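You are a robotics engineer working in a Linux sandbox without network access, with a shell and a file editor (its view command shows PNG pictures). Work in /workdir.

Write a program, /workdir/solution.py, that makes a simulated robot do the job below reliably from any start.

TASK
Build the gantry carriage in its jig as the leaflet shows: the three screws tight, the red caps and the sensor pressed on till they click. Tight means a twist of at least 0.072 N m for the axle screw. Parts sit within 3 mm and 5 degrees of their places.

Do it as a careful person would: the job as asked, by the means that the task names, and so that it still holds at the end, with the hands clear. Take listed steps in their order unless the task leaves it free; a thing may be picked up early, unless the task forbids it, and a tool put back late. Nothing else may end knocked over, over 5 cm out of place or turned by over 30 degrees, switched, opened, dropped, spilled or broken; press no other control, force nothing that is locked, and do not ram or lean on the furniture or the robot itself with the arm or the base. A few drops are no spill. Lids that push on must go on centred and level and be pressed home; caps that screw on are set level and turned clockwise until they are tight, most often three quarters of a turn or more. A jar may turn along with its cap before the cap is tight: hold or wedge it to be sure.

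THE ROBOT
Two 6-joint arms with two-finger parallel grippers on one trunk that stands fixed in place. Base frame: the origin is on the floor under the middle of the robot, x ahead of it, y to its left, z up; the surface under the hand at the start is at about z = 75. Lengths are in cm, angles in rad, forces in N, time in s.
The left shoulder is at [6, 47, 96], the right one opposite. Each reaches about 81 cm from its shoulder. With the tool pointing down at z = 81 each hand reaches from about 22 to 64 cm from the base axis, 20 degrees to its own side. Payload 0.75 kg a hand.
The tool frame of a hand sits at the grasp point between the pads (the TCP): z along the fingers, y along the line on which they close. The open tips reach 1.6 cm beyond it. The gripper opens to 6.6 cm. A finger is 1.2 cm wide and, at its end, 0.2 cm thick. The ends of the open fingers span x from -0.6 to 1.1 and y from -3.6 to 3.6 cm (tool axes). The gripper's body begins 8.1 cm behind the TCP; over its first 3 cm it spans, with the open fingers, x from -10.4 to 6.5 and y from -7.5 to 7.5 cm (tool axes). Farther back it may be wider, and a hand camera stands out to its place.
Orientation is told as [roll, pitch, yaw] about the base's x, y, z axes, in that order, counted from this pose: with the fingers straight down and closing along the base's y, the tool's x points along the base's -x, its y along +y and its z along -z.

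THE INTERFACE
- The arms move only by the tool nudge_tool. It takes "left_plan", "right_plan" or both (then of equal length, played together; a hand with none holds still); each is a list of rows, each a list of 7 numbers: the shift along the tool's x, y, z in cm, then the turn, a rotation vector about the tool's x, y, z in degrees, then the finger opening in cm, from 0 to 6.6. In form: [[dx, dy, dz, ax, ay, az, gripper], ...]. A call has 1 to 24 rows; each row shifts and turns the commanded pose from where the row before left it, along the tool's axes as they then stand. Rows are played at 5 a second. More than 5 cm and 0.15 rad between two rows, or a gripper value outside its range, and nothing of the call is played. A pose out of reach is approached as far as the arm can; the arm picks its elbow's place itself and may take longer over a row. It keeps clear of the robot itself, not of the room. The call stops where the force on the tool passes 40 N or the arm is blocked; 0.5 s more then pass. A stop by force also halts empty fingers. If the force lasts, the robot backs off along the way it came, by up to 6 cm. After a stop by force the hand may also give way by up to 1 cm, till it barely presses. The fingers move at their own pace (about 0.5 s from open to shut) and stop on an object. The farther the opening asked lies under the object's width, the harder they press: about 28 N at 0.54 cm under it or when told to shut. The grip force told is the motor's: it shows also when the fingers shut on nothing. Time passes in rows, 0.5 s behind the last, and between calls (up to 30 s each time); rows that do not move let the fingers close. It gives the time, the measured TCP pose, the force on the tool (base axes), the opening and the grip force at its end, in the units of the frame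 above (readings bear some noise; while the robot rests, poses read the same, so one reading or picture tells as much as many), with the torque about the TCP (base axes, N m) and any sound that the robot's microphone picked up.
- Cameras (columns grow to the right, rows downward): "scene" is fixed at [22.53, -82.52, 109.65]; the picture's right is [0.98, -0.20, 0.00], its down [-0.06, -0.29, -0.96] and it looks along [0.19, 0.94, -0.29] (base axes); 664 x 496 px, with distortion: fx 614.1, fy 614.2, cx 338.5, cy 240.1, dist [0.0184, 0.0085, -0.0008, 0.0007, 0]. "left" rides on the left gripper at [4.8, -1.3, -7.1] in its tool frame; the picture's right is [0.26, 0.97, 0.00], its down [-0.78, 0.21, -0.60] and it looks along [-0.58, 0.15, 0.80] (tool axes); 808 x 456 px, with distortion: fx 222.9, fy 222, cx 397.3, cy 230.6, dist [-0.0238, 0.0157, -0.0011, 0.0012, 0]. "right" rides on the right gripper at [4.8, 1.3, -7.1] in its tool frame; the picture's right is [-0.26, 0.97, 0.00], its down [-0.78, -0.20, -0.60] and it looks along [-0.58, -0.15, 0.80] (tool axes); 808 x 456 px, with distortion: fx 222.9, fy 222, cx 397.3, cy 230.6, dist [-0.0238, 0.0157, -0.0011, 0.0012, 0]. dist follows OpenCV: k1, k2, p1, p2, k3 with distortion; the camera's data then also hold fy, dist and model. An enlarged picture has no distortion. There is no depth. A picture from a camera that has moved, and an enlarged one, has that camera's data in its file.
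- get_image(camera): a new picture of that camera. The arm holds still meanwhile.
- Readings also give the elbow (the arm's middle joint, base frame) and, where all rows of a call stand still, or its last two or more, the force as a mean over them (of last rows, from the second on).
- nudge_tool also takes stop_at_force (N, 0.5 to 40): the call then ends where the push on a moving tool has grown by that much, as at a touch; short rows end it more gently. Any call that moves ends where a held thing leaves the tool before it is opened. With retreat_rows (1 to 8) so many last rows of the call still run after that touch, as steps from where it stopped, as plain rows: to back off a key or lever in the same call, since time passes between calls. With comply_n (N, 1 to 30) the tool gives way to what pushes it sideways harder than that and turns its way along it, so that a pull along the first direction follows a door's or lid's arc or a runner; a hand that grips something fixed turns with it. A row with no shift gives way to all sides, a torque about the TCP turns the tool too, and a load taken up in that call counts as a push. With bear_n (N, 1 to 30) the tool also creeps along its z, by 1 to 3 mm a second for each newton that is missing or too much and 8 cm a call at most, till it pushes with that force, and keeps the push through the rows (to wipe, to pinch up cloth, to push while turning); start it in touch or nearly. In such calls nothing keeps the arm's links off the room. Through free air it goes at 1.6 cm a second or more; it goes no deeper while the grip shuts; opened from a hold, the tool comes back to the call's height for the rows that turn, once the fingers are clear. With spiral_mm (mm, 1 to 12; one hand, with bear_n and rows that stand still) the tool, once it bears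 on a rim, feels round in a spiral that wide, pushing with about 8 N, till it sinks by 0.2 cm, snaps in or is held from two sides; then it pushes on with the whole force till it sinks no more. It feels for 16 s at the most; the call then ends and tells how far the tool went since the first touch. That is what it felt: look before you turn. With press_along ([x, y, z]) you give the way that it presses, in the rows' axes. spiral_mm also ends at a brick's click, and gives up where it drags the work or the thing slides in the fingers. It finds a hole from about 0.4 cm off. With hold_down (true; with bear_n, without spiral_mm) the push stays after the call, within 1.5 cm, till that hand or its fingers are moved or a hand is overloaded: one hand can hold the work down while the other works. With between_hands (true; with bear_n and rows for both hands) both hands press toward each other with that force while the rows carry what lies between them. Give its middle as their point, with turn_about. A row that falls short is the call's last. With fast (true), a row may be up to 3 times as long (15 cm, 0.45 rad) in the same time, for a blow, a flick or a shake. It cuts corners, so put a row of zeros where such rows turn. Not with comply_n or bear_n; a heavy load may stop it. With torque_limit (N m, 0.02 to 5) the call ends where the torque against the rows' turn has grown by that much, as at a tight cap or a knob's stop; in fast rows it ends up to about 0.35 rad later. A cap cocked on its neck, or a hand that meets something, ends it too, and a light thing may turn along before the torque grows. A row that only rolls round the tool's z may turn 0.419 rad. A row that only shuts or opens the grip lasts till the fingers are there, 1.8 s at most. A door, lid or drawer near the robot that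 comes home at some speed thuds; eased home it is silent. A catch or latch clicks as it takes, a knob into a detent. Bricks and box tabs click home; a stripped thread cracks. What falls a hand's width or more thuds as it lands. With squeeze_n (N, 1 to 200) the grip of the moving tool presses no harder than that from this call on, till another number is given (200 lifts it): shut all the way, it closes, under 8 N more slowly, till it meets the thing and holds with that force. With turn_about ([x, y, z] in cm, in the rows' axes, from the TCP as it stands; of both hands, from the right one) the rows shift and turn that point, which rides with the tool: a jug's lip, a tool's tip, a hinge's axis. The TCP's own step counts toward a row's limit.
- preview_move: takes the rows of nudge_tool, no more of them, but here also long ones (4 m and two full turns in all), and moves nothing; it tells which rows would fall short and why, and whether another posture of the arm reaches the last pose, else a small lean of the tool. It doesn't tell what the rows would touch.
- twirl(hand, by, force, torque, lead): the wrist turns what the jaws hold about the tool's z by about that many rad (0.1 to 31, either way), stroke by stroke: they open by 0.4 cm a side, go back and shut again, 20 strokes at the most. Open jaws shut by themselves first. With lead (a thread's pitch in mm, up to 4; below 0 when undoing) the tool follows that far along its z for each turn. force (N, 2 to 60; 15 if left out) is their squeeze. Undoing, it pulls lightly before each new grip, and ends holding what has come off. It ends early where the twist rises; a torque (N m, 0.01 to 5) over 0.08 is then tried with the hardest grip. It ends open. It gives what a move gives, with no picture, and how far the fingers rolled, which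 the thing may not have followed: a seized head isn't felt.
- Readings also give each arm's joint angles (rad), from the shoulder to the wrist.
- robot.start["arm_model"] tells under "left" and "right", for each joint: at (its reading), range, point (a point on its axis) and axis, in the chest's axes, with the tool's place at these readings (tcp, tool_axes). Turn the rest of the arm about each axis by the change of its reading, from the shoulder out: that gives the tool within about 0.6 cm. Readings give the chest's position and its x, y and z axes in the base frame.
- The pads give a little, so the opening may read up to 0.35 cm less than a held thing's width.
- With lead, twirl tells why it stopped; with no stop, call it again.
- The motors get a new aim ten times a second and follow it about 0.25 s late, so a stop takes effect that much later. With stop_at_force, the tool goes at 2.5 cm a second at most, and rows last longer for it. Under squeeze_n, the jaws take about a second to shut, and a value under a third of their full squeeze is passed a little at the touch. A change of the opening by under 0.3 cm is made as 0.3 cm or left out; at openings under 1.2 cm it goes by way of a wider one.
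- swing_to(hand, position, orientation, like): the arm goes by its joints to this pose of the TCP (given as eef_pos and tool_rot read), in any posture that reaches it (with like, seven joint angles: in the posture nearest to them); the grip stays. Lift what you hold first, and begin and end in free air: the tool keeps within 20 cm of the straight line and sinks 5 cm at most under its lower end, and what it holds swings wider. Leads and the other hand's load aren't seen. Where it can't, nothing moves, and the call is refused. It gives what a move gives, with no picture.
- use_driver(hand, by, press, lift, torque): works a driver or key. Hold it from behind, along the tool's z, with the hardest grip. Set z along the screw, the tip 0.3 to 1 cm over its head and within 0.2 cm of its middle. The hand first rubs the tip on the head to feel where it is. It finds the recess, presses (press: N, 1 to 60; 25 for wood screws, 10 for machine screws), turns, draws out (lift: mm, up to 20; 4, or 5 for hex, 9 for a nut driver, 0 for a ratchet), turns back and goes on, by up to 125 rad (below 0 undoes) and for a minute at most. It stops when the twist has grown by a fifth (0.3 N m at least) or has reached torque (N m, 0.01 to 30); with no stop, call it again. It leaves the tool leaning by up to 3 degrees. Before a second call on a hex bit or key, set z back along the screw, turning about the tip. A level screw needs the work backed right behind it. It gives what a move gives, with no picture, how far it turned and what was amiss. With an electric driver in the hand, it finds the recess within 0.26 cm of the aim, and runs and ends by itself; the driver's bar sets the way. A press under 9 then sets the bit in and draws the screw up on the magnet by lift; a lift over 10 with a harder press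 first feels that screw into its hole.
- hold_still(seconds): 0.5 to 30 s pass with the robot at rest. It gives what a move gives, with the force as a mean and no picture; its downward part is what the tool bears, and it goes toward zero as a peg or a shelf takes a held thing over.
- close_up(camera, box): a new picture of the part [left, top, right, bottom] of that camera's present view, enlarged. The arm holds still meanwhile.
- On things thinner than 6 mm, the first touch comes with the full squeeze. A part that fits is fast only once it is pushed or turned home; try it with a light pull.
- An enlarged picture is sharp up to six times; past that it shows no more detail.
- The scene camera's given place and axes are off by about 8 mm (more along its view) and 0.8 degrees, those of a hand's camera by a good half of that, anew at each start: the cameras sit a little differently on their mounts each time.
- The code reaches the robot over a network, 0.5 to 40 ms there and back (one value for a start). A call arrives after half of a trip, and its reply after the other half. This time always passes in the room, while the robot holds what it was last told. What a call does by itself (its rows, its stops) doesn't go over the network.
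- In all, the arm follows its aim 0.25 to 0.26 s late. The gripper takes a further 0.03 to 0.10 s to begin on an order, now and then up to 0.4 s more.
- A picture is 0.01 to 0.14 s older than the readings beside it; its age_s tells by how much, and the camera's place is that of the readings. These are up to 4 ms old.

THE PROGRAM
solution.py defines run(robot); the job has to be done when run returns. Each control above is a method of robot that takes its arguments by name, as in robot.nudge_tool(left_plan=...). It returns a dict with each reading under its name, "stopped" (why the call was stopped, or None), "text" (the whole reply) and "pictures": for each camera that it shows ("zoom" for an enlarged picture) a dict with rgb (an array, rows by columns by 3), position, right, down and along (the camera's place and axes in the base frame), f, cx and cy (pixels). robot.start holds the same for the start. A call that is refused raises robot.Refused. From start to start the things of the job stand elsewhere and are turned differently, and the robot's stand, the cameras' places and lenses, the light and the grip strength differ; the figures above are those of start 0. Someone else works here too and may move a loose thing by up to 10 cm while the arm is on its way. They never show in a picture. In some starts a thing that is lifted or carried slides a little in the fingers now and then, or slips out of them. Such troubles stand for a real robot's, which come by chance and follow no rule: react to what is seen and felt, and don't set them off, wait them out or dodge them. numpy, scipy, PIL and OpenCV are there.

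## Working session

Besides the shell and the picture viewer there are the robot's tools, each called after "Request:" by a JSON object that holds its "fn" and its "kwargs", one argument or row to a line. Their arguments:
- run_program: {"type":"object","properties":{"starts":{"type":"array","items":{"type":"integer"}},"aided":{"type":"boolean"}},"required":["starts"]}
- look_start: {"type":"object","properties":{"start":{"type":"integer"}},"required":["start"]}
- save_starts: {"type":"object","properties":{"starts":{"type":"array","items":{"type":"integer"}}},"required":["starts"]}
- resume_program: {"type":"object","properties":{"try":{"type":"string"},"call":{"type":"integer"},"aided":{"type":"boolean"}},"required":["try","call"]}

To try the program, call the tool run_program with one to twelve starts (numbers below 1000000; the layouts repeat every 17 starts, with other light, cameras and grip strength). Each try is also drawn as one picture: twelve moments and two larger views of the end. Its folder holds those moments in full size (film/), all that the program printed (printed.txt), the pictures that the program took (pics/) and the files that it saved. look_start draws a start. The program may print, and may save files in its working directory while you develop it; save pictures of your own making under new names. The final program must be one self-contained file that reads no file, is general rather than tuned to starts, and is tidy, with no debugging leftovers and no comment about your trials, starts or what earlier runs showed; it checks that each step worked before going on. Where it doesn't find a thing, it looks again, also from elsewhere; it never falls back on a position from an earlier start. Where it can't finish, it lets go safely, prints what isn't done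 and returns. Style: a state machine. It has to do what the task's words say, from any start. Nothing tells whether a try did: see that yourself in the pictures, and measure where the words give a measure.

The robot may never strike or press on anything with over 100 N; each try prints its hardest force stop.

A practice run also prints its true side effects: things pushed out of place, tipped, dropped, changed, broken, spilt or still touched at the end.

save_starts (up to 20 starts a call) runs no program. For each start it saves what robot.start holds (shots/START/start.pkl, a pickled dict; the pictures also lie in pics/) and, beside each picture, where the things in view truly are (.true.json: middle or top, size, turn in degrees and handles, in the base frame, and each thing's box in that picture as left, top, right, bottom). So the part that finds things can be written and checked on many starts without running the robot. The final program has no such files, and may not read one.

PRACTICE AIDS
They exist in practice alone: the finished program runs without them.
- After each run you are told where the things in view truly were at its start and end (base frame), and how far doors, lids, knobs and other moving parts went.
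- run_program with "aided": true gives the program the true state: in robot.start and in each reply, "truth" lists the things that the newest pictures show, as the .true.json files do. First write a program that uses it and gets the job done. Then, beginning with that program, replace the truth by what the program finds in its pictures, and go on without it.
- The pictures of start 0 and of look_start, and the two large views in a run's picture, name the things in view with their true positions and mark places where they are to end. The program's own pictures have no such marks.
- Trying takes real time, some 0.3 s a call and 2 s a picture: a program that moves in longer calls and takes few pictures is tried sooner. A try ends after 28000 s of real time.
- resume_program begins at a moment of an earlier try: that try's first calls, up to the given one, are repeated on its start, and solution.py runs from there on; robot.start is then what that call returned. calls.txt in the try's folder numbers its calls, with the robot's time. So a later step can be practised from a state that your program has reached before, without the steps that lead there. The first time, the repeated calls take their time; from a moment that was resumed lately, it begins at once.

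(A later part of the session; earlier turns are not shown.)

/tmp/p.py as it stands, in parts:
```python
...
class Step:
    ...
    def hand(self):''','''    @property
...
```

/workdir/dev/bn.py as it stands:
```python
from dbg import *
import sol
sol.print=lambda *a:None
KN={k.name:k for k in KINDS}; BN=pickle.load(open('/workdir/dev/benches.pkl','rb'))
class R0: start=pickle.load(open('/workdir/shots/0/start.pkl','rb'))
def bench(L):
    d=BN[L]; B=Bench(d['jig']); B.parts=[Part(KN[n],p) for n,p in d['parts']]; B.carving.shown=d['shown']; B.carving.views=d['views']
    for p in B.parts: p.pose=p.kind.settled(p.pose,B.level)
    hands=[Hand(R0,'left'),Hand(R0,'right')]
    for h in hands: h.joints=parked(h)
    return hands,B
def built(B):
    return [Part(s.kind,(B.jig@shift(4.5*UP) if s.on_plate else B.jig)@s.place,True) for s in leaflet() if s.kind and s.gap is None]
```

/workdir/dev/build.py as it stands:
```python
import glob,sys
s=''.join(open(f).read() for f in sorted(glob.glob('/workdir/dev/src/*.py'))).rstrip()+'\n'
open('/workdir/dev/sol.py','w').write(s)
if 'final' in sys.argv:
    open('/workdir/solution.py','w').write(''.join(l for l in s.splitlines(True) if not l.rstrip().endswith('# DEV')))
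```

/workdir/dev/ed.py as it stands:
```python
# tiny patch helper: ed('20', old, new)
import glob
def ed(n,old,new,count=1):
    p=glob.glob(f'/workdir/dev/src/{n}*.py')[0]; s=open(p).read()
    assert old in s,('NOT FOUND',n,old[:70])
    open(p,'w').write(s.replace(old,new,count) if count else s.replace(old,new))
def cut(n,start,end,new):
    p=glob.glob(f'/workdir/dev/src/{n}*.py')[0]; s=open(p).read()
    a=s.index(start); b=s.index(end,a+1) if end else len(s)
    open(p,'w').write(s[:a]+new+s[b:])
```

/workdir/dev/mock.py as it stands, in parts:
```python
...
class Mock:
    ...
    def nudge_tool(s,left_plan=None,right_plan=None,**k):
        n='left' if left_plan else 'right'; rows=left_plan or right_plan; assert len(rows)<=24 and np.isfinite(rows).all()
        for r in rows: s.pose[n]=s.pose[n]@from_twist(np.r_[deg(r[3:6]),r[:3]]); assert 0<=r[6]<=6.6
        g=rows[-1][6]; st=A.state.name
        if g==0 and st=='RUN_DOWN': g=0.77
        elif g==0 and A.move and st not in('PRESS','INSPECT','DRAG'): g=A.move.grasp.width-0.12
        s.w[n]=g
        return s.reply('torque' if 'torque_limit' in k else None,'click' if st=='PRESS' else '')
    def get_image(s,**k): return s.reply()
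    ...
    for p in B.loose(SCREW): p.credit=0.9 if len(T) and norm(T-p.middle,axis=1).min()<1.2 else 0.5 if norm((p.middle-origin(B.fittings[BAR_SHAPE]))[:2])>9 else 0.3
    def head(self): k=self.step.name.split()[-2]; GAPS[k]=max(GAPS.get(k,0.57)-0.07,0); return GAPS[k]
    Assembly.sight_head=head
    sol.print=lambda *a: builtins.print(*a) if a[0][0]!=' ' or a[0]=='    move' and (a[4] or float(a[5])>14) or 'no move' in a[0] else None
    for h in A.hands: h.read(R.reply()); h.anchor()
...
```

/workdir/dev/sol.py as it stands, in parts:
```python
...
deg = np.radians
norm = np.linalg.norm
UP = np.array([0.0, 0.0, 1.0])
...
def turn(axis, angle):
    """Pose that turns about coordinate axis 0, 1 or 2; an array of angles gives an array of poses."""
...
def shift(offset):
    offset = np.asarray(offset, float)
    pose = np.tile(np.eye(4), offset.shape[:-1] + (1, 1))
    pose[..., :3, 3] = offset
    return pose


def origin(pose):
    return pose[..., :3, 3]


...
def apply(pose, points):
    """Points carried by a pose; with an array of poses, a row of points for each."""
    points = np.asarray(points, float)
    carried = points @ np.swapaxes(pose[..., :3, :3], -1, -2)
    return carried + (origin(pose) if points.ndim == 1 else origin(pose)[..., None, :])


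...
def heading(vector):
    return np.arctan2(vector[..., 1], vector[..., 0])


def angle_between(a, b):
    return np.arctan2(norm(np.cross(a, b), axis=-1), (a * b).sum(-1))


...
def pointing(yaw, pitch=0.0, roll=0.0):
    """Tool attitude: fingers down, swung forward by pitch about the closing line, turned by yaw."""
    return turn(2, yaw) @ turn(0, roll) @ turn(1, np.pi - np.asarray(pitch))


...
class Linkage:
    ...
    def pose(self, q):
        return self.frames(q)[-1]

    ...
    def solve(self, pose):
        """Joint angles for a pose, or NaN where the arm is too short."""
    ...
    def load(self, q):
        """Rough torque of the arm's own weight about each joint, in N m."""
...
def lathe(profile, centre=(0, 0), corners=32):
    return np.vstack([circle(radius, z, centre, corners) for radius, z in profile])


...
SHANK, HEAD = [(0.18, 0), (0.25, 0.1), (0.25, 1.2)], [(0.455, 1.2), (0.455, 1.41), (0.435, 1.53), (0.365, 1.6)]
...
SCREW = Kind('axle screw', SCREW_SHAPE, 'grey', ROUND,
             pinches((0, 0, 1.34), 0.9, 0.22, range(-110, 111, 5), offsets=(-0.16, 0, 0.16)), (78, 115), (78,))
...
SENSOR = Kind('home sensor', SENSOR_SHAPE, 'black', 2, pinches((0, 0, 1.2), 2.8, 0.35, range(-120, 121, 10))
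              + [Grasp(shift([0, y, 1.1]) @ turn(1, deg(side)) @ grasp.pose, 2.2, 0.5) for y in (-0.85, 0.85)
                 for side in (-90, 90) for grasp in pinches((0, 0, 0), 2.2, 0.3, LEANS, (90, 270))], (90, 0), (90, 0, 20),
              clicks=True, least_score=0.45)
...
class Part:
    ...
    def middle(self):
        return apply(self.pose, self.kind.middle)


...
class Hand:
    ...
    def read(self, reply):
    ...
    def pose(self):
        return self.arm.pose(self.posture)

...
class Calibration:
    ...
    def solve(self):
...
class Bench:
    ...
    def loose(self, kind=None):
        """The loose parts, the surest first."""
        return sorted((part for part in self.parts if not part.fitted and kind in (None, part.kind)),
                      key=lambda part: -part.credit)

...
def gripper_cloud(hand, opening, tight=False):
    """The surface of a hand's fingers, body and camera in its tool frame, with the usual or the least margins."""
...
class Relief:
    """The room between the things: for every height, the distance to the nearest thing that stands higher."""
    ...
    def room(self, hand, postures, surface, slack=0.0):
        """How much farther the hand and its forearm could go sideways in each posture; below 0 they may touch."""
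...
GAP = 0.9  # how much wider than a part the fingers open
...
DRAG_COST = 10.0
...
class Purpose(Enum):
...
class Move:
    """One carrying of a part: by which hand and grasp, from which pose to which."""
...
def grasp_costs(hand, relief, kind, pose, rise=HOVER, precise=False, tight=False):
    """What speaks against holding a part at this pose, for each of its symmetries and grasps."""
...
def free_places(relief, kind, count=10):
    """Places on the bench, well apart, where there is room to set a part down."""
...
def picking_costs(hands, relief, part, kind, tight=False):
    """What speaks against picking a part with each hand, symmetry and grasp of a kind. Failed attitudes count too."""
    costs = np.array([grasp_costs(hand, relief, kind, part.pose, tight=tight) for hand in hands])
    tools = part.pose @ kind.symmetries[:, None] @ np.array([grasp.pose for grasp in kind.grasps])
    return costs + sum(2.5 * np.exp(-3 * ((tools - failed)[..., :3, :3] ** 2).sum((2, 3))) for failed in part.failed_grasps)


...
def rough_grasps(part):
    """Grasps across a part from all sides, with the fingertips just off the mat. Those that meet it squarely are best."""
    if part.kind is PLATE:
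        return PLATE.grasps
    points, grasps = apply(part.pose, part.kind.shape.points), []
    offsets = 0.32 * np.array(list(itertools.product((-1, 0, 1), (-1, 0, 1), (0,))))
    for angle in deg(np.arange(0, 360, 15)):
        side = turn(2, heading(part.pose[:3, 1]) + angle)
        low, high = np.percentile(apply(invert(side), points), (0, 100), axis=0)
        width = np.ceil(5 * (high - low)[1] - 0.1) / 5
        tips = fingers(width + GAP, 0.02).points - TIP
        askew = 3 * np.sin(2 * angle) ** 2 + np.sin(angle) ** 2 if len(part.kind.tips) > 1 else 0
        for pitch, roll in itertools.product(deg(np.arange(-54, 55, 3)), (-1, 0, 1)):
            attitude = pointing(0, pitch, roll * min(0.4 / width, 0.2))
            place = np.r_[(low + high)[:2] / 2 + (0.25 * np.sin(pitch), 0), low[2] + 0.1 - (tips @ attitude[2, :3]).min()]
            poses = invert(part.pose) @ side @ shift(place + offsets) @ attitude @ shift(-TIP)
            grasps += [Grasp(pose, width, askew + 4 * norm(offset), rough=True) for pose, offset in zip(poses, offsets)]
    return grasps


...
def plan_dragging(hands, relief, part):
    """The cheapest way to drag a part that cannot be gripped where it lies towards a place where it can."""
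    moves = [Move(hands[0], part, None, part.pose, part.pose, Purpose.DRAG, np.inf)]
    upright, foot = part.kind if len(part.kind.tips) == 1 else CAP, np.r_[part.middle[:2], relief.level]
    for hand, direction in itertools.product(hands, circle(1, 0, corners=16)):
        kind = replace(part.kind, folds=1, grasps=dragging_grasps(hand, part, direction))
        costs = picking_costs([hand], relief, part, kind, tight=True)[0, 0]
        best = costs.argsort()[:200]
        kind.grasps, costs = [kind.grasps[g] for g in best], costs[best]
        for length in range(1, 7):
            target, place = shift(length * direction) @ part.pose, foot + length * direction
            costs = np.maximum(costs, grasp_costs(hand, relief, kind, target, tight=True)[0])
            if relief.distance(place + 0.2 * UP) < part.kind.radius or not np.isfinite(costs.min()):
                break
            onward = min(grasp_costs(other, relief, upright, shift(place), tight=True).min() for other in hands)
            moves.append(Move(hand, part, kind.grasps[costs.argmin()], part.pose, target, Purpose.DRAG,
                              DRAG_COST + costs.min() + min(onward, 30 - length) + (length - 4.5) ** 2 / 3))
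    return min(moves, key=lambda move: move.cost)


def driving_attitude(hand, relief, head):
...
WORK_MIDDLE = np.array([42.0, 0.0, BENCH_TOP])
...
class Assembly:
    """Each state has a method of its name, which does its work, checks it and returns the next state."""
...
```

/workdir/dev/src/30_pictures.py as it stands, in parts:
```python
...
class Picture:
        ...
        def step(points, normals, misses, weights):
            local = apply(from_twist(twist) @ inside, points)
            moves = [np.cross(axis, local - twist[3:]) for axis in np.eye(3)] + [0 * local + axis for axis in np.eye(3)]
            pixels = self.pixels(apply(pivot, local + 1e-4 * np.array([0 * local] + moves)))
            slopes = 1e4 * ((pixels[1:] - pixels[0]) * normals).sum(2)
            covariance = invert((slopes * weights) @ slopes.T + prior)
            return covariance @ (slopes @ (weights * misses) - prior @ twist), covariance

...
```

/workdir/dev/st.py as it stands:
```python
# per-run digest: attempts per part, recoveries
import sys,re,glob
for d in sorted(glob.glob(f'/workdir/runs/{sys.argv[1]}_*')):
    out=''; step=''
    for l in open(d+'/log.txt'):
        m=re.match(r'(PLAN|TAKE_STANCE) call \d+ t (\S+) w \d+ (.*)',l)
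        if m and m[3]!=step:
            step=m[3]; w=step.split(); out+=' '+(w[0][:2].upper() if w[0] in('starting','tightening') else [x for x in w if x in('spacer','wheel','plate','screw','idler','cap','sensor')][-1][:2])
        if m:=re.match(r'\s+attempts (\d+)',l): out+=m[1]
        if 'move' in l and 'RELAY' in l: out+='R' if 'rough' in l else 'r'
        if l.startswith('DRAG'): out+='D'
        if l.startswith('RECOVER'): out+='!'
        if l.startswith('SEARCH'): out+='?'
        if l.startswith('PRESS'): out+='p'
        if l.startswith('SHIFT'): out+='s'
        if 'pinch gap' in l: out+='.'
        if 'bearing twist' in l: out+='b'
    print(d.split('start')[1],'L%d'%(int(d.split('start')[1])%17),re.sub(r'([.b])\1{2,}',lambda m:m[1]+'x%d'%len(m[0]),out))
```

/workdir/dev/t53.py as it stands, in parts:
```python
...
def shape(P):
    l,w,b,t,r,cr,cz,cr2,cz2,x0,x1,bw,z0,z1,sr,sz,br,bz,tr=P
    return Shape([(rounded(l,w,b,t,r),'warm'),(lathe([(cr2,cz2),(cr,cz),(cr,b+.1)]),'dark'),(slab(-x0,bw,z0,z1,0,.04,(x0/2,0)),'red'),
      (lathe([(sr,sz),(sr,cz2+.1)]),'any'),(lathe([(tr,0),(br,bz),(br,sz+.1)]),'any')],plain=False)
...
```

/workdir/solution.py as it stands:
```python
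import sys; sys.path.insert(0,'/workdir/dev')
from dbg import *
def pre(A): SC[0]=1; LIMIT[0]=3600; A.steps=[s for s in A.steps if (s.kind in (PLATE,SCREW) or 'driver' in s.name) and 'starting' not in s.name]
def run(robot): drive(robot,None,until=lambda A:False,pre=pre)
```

```bash
cd /workdir/dev; cat > p20.py <<'E'
from ed import *
ed('70',"""    points, grasps = apply(part.pose, part.kind.shape.points), []
    offsets""","""    points, grasps = apply(part.pose, lathe(HEAD) if part.kind is SCREW else part.kind.shape.points), []
    offsets""")
ed('70',"""        askew = 3 * np.sin(2 * angle) ** 2 + np.sin(angle) ** 2 if len(part.kind.tips) > 1 else 0
        for pitch, roll in itertools.product(deg(np.arange(-54, 55, 3)), (-1, 0, 1)):
            attitude = pointing(0, pitch, roll * min(0.4 / width, 0.2))
""","""        askew = {SCREW: 8 * np.tan(angle) ** 2, SENSOR: 3 * np.sin(2 * angle) ** 2 + np.sin(angle) ** 2}.get(part.kind, 0)
        for pitch, roll in itertools.product(deg(np.arange(-54, 55, 3)), np.linspace(-0.42, 0.42, 5) / width):
            attitude = pointing(0, pitch, roll)
""")
E
python3 p20.py; python3 build.py; cat > t65.py <<'E'
from bn import *
from builtins import print
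A=load('053_start152',143); B=A.bench; hands=A.hands
s=min(B.loose(SCREW),key=lambda p:norm(p.middle[:2]-[62,-3.7])); s.failed_grasps=[]
def show(m,s,B):
    if np.isfinite(m.cost):
        T=m.source@m.grasp.pose; print('  ',m.purpose.name,m.hand.name,'%.1f'%m.cost,m.grasp.width,origin(m.target-m.source),'tilt %.0f roll %.0f askew %.0f'%(np.degrees(angle_between(T[:3,2],-UP)),np.degrees(np.arcsin(T[2,1])),np.degrees(np.arcsin(abs(T[:3,1]@s.pose[:3,2])))),np.degrees(m.hand.arm.solve(T)).round(),Relief(B,s).room(m.hand,m.hand.arm.solve(T)[None],gripper_cloud(m.hand,m.grasp.width+GAP,True)))
    else: print('   none')
if __name__=='__main__':
  for xy in ((63.1,-3.5),(62.8,-3.7),(62.36,-3.57),(62,-3.8),(61,-1.9),(62.6,-4.9)):
    s.pose=shift(np.r_[xy-s.middle[:2],0])@s.pose; print(xy); t=time.time()
    for f in (plan_clearing,plan_dragging): show(f(hands,Relief(B,s),s),s,B)
    print('  %.0fs'%(time.time()-t))
E
python3 t65.py; grep -h "DRAG rough\|dragged" ../runs/05*/log.txt ../runs/060*/log.txt | head -40
```

```text
(63.1, -3.5)
   RELAY right 71.2 1.0 [-26.77 -21.39   0.  ] tilt 52 roll -24 askew 32 [ 44.  68.  46. -55.  30.  41.] [0.07]
   DRAG right 37.0 -0.9 [-3.54  3.54  0.  ] tilt 51 roll -24 askew 32 [ 43.  68.  47. -53.  30.  38.] [-0.43]
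  5s
(62.8, -3.7)
   RELAY right 73.2 1.0 [-26.47 -21.19   0.  ] tilt 52 roll -24 askew 32 [ 44.  67.  48. -57.  29.  43.] [0.07]
   DRAG right 35.8 -0.9 [-6.  0.  0.] tilt 51 roll -24 askew 36 [ 42.  68.  46. -49.  27.  31.] [-0.43]
  5s
(62.36, -3.57)
   RELAY right 69.4 1.0 [-26.03 -21.32   0.  ] tilt 50 roll -24 askew 32 [ 45.  68.  45. -50.  33.  36.] [0.32]
   DRAG right 28.2 -0.9 [-4.62  1.91  0.  ] tilt 45 roll -17 askew 32 [ 42.  68.  42. -35.  32.  25.] [-0.18]
  5s
(62, -3.8)
   RELAY right 44.5 1.0 [-25.67 -21.09   0.  ] tilt 42 roll -24 askew 46 [ 42.  65.  47. -30.  32.   7.] [-0.18]
   DRAG right 28.2 -0.9 [-4.62  1.91  0.  ] tilt 51 roll -24 askew 29 [ 44.  68.  45. -55.  34.  42.] [-0.18]
  4s
(61, -1.9)
   RELAY left 23.6 0.8 [-9.79 29.58  0.  ] tilt 50 roll 15 askew 61 [ 41.  68.  46.   7.  17. -28.] [0.72]
   DRAG right 20.8 -0.9 [-5.  0.  0.] tilt 45 roll -17 askew 38 [ 43.  68.  42. -30.  30.  17.] [1.07]
  6s
(62.6, -4.9)
   RELAY right 75.9 1.0 [-26.27 -19.99   0.  ] tilt 38 roll -12 askew 31 [ 41.  68.  39. -22.  40.  16.] [-0.43]
   DRAG right 50.6 -0.9 [2. 0. 0.] tilt 54 roll -31 askew 30 [ 47.  64.  56. -70.  35.  53.] [0.07]
  5s
    move right guide wheel DRAG rough 22.3 [61.29 -6.99 74.99] [57.05 -2.75 74.99] tilts [45, 45]
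    move right guide wheel DRAG rough 22.5 [61.29 -6.99 74.99] [57.05 -2.75 74.99] tilts [54, 54]
    move right guide wheel DRAG rough 23.7 [61.29 -6.99 74.99] [57.05 -2.75 74.99] tilts [45, 45]
    move right guide wheel DRAG rough 21.9 [61.19 -7.09 74.99] [56.94 -2.85 74.99] tilts [45, 45]
    dragged [-2.88  7.52  5.5 ] [ -8.5 -12.4   5.8]
    move right guide wheel DRAG rough 20.4 [60.74 -6.66 74.99] [57.2  -3.13 74.99] tilts [45, 45]
    dragged [-3.5   9.5  11.48] [-10.5 -17.    6.4]
    move right guide wheel DRAG rough 18.0 [60.31 -5.71 74.99] [56.77 -2.18 74.99] tilts [45, 45]
    dragged [-10.8   18.07   8.86] [ -5.1 -12.6   7.1]
    move right guide wheel DRAG rough 17.1 [60.43 -4.81 74.99] [56.73 -3.28 74.99] tilts [45, 45]
    dragged [-1.72  3.81  0.73] [ 7.8  7.8 -3.2]
    move right axle screw DRAG rough 37.0 [62.36 -3.57 75.24] [58.82 -0.03 75.24] tilts [51, 51]
    dragged [-7.26  9.55  0.2 ] [-3.1 -7.6  3.4]
    move right axle screw DRAG rough 50.1 [62.13 -4.27 75.24] [63.98 -5.04 75.24] tilts [48, 48]
    dragged [ 3.03 -4.38  0.58] [-12.   -9.7   4.7]
    move right axle screw DRAG rough 52.2 [62.47 -5.09 75.24] [63.4  -5.47 75.24] tilts [54, 54]
    dragged [ 3.08 -5.21  0.54] [-11.3  -8.5   6.5]
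    move right axle screw DRAG rough 52.0 [62.38 -5.11 75.24] [63.3  -5.49 75.24] tilts [51, 51]
    dragged [ 4.46 -5.06  0.59] [-10.9  -9.6   5.2]
    move right axle screw DRAG rough 52.3 [63.9  -4.93 76.06] [64.6  -5.64 76.06] tilts [51, 51]
    move right axle screw DRAG rough 53.4 [62.38 -5.25 75.24] [63.3  -5.63 75.24] tilts [48, 48]
    dragged [ 7.57 -8.45  0.72] [-12.5 -12.8  10.2]
    move right axle screw DRAG rough 52.8 [62.49 -5.07 75.24] [63.41 -5.45 75.24] tilts [45, 45]
    dragged [1.06 0.33 0.4 ] [-12.2  -9.8   9.9]
    move right axle screw DRAG rough 52.8 [62.74 -4.77 75.24] [63.74 -4.77 75.24] tilts [51, 51]
    dragged [5.07 2.25 1.  ] [-6.9 -9.3  4.3]
    move right axle screw DRAG rough 52.8 [62.7  -4.71 75.24] [63.7  -4.71 75.24] tilts [51, 51]
    dragged [ 5.38 -2.16  0.79] [-11.9  -8.4   6.7]
    move right axle screw DRAG rough 52.3 [64.13 -4.55 76.06] [65.06 -4.93 76.06] tilts [45, 45]
    move right axle screw DRAG rough 52.9 [64.25 -4.43 76.06] [65.25 -4.43 76.06] tilts [48, 48]
    move right axle screw DRAG rough 52.9 [62.8  -4.76 75.24] [63.8  -4.76 75.24] tilts [51, 51]
    dragged [ 3.49 -2.45  0.88] [-12.1  -9.3   8.3]
    move right axle screw DRAG rough 52.9 [62.69 -4.77 75.24] [63.69 -4.77 75.24] tilts [48, 48]
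```

```bash
cd /workdir/dev; cat > t66.py <<'E'
from t65 import *
s.pose=shift(np.r_[(62.8,-3.7)-s.middle[:2],0])@s.pose; rel=Relief(B,s); part=s
kind = replace(part.kind, folds=1, grasps=rough_grasps(part))
picking = picking_costs(hands, rel, part, kind, tight=True)[:, 0]
best = picking.min(0).argsort()[:20]
kind.grasps, picking = [kind.grasps[g] for g in best], picking[:, best]
print(picking)
for place in free_places(rel,part.kind,25):
    r=[]
    for yaw in deg(np.arange(0,360,30)):
        target = shift(place * (1, 1, 0)) @ turn(2, yaw) @ shift(part.middle * (-1, -1, 0)) @ part.pose
        r.append((grasp_costs(hands[1], rel, kind, target, tight=True)[0].min(),min(grasp_costs(hand, rel, part.kind, target).min() for hand in hands)))
    r=np.array(r); print(place,r[r[:,0].argmin()])
E
python3 t66.py
```

```text
[[  inf   inf   inf   inf   inf   inf   inf   inf   inf   inf   inf   inf   inf   inf   inf   inf   inf   inf   inf   inf]
 [39.9  39.93 40.41 40.54 43.3  44.66 44.69 45.26 45.61 46.5  47.45 50.33 50.75 51.32   inf   inf   inf   inf   inf   inf]]
[30.8  -2.57 75.02] [5.45 0.67]
[ 47.6  -30.86  75.02] [5.43 0.54]
[ 38.   -33.43  75.02] [5.49 0.13]
[42.8  25.71 75.02] [ inf 0.13]
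[35.6  -7.71 75.02] [5.84 0.12]
[ 35.6  -25.71  75.02] [5.47 0.13]
[50.   28.29 75.02] [ inf 0.13]
[30.8   7.71 75.02] [6.29 0.21]
[38.   36.   75.02] [ inf 0.12]
[40.4  18.   75.02] [39.28  0.19]
[ 28.4  -15.43  75.02] [5.46 3.55]
[ 35.6  -15.43  75.02] [5.79 0.12]
[ 30.8  -36.    75.02] [5.66 0.14]
[ 42.8  -10.29  75.02] [7.51 0.36]
[ 28.4  -23.14  75.02] [5.49 0.93]
[ 40.4  -20.57  75.02] [5.59 0.22]
[26.   36.   75.02] [ inf 0.36]
```

```bash
cd /workdir/dev; cat > p21.py <<'E'
from ed import *
ed('70',"side = turn(2, heading(part.pose[:3, 1]) + angle)","side = turn(2, heading(part.pose[:3, 1]) - np.pi / 2 + angle)")
ed('70',"""            onward = min(grasp_costs(other, relief, upright, shift(place), tight=True).min() for other in hands)
            moves.append(Move(hand, part, kind.grasps[costs.argmin()], part.pose, target, Purpose.DRAG,
                              DRAG_COST + costs.min() + min(onward, 30 - length) + (length - 4.5) ** 2 / 3))
""","""            onward = min(grasp_costs(other, relief, upright, shift(place), tight=True).min() for other in hands)
            if direction @ (WORK_MIDDLE - foot) > 0:
                onward = min(onward, 30 - length)
            moves.append(Move(hand, part, kind.grasps[costs.argmin()], part.pose, target, Purpose.DRAG,
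                              DRAG_COST + costs.min() + onward + (length - 4.5) ** 2 / 3))
""")
E
python3 p21.py; python3 build.py; python3 t65.py
```

```text
(63.1, -3.5)
   RELAY right 28.5 1.0 [-26.77 -21.39   0.  ] tilt 52 roll -24 askew 32 [ 44.  68.  46. -55.  30.  41.] [0.07]
   DRAG right 37.0 -0.9 [-3.54  3.54  0.  ] tilt 51 roll -24 askew 32 [ 43.  68.  47. -53.  30.  38.] [-0.43]
  5s
(62.8, -3.7)
   RELAY right 30.5 1.0 [-26.47 -21.19   0.  ] tilt 52 roll -24 askew 32 [ 44.  67.  48. -57.  29.  43.] [0.07]
   DRAG right 35.8 -0.9 [-6.  0.  0.] tilt 51 roll -24 askew 36 [ 42.  68.  46. -49.  27.  31.] [-0.43]
  5s
(62.36, -3.57)
   RELAY right 26.8 1.0 [-26.03 -21.32   0.  ] tilt 50 roll -24 askew 32 [ 45.  68.  45. -50.  33.  36.] [0.32]
   DRAG right 28.2 -0.9 [-4.62  1.91  0.  ] tilt 45 roll -17 askew 32 [ 42.  68.  42. -35.  32.  25.] [-0.18]
  5s
(62, -3.8)
   RELAY right 27.1 1.0 [-25.67 -21.09   0.  ] tilt 50 roll -24 askew 32 [ 45.  67.  47. -52.  32.  38.] [0.07]
   DRAG right 28.2 -0.9 [-4.62  1.91  0.  ] tilt 51 roll -24 askew 29 [ 44.  68.  45. -55.  34.  42.] [-0.18]
  4s
(61, -1.9)
   RELAY right 15.9 1.0 [-23.97 -23.34   0.  ] tilt 41 roll 12 askew 31 [  44.   68.   41.  -27.   36. -157.] [0.57]
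   DRAG right 20.8 -0.9 [-5.  0.  0.] tilt 45 roll -17 askew 38 [ 43.  68.  42. -30.  30.  17.] [1.07]
  5s
(62.6, -4.9)
   RELAY right 33.2 1.0 [-26.27 -19.99   0.  ] tilt 38 roll -12 askew 31 [ 41.  68.  39. -22.  40.  16.] [-0.43]
   DRAG right 63.7 -0.9 [-0.38 -0.92  0.  ] tilt 45 roll -22 askew 39 [ 43.  68.  44. -35.  32.  17.] [-0.18]
  4s
```

```bash
cd /workdir/dev; python3 - <<'E'
s=open('mock.py').read()
s=s.replace("""        if g==0 and st=='RUN_DOWN': g=0.77
        elif g==0""","        if g==0").replace("'click' if st=='PRESS'","'click' if st in('PRESS','DRIVE')")
s=s.replace("""    def head(self): k=self.step.name.split()[-2]; GAPS[k]=max(GAPS.get(k,0.57)-0.07,0); return GAPS[k]
    Assembly.sight_head=head
""","")
open('mock.py','w').write(s)
s=open('st.py').read()
s=s.replace("PLAN|TAKE_STANCE","PLAN|AIM_DRIVER").replace("        if 'pinch gap' in l: out+='.'\n        if 'bearing twist' in l: out+='b'\n","        if l.startswith('DRIVE '): out+='.'\n        if l.startswith('LOOK_AGAIN'): out+='L'\n")
open('st.py','w').write(s)
E
timeout 560 python3 mock.py 0 3 2>&1 | tail -30
```

```text
/workdir/dev/sol.py:825: UserWarning: Gimbal lock detected. Setting third angle to zero since it is not possible to uniquely determine all angles.
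  self.read(self.robot.nudge_tool(**{self.name + '_plan': rows[first:first + 24]}))
/workdir/dev/sol.py:933: UserWarning: Gimbal lock detected. Setting third angle to zero since it is not possible to uniquely determine all angles.
  return Picture(self, self.robot.get_image(camera=self.name)['pictures'][self.name])
    move left home sensor RELAY  16.5 [27.49  7.79 75.86] [41.34 26.25 75.86] tilts [10, 10]
0 left 0 calls 822 40s {'SET_DOWN': 5}
    move right round spacer RELAY rough 5.2 [56.07 -5.45 75.  ] [ 26. -18.  75.] tilts [37, 37]
    move right guide wheel DRAG rough 21.5 [61.22 -7.27 75.  ] [56.98 -3.03 75.  ] tilts [45, 45]
    move right idler cap RELAY rough 3.1 [ 51.16 -10.07  75.  ] [ 26.   -25.71  75.  ] tilts [12, 12]
3 left 0 calls 781 40s {'SET_DOWN': 3, 'DRAG': 1}
```

```bash
cd /workdir; cp -r dev/src dev/src_bak_061; dev/rs 0 0 False "LIMIT[0]=9000"; cat solution.py; df -h /workdir | tail -1
```

```text
import sys; sys.path.insert(0,'/workdir/dev')
from dbg import *
def pre(A): LIMIT[0]=9000
def run(robot): drive(robot,None,until=lambda A:False,pre=pre)
/dev/vda        252G   11G   71G  13% /
```

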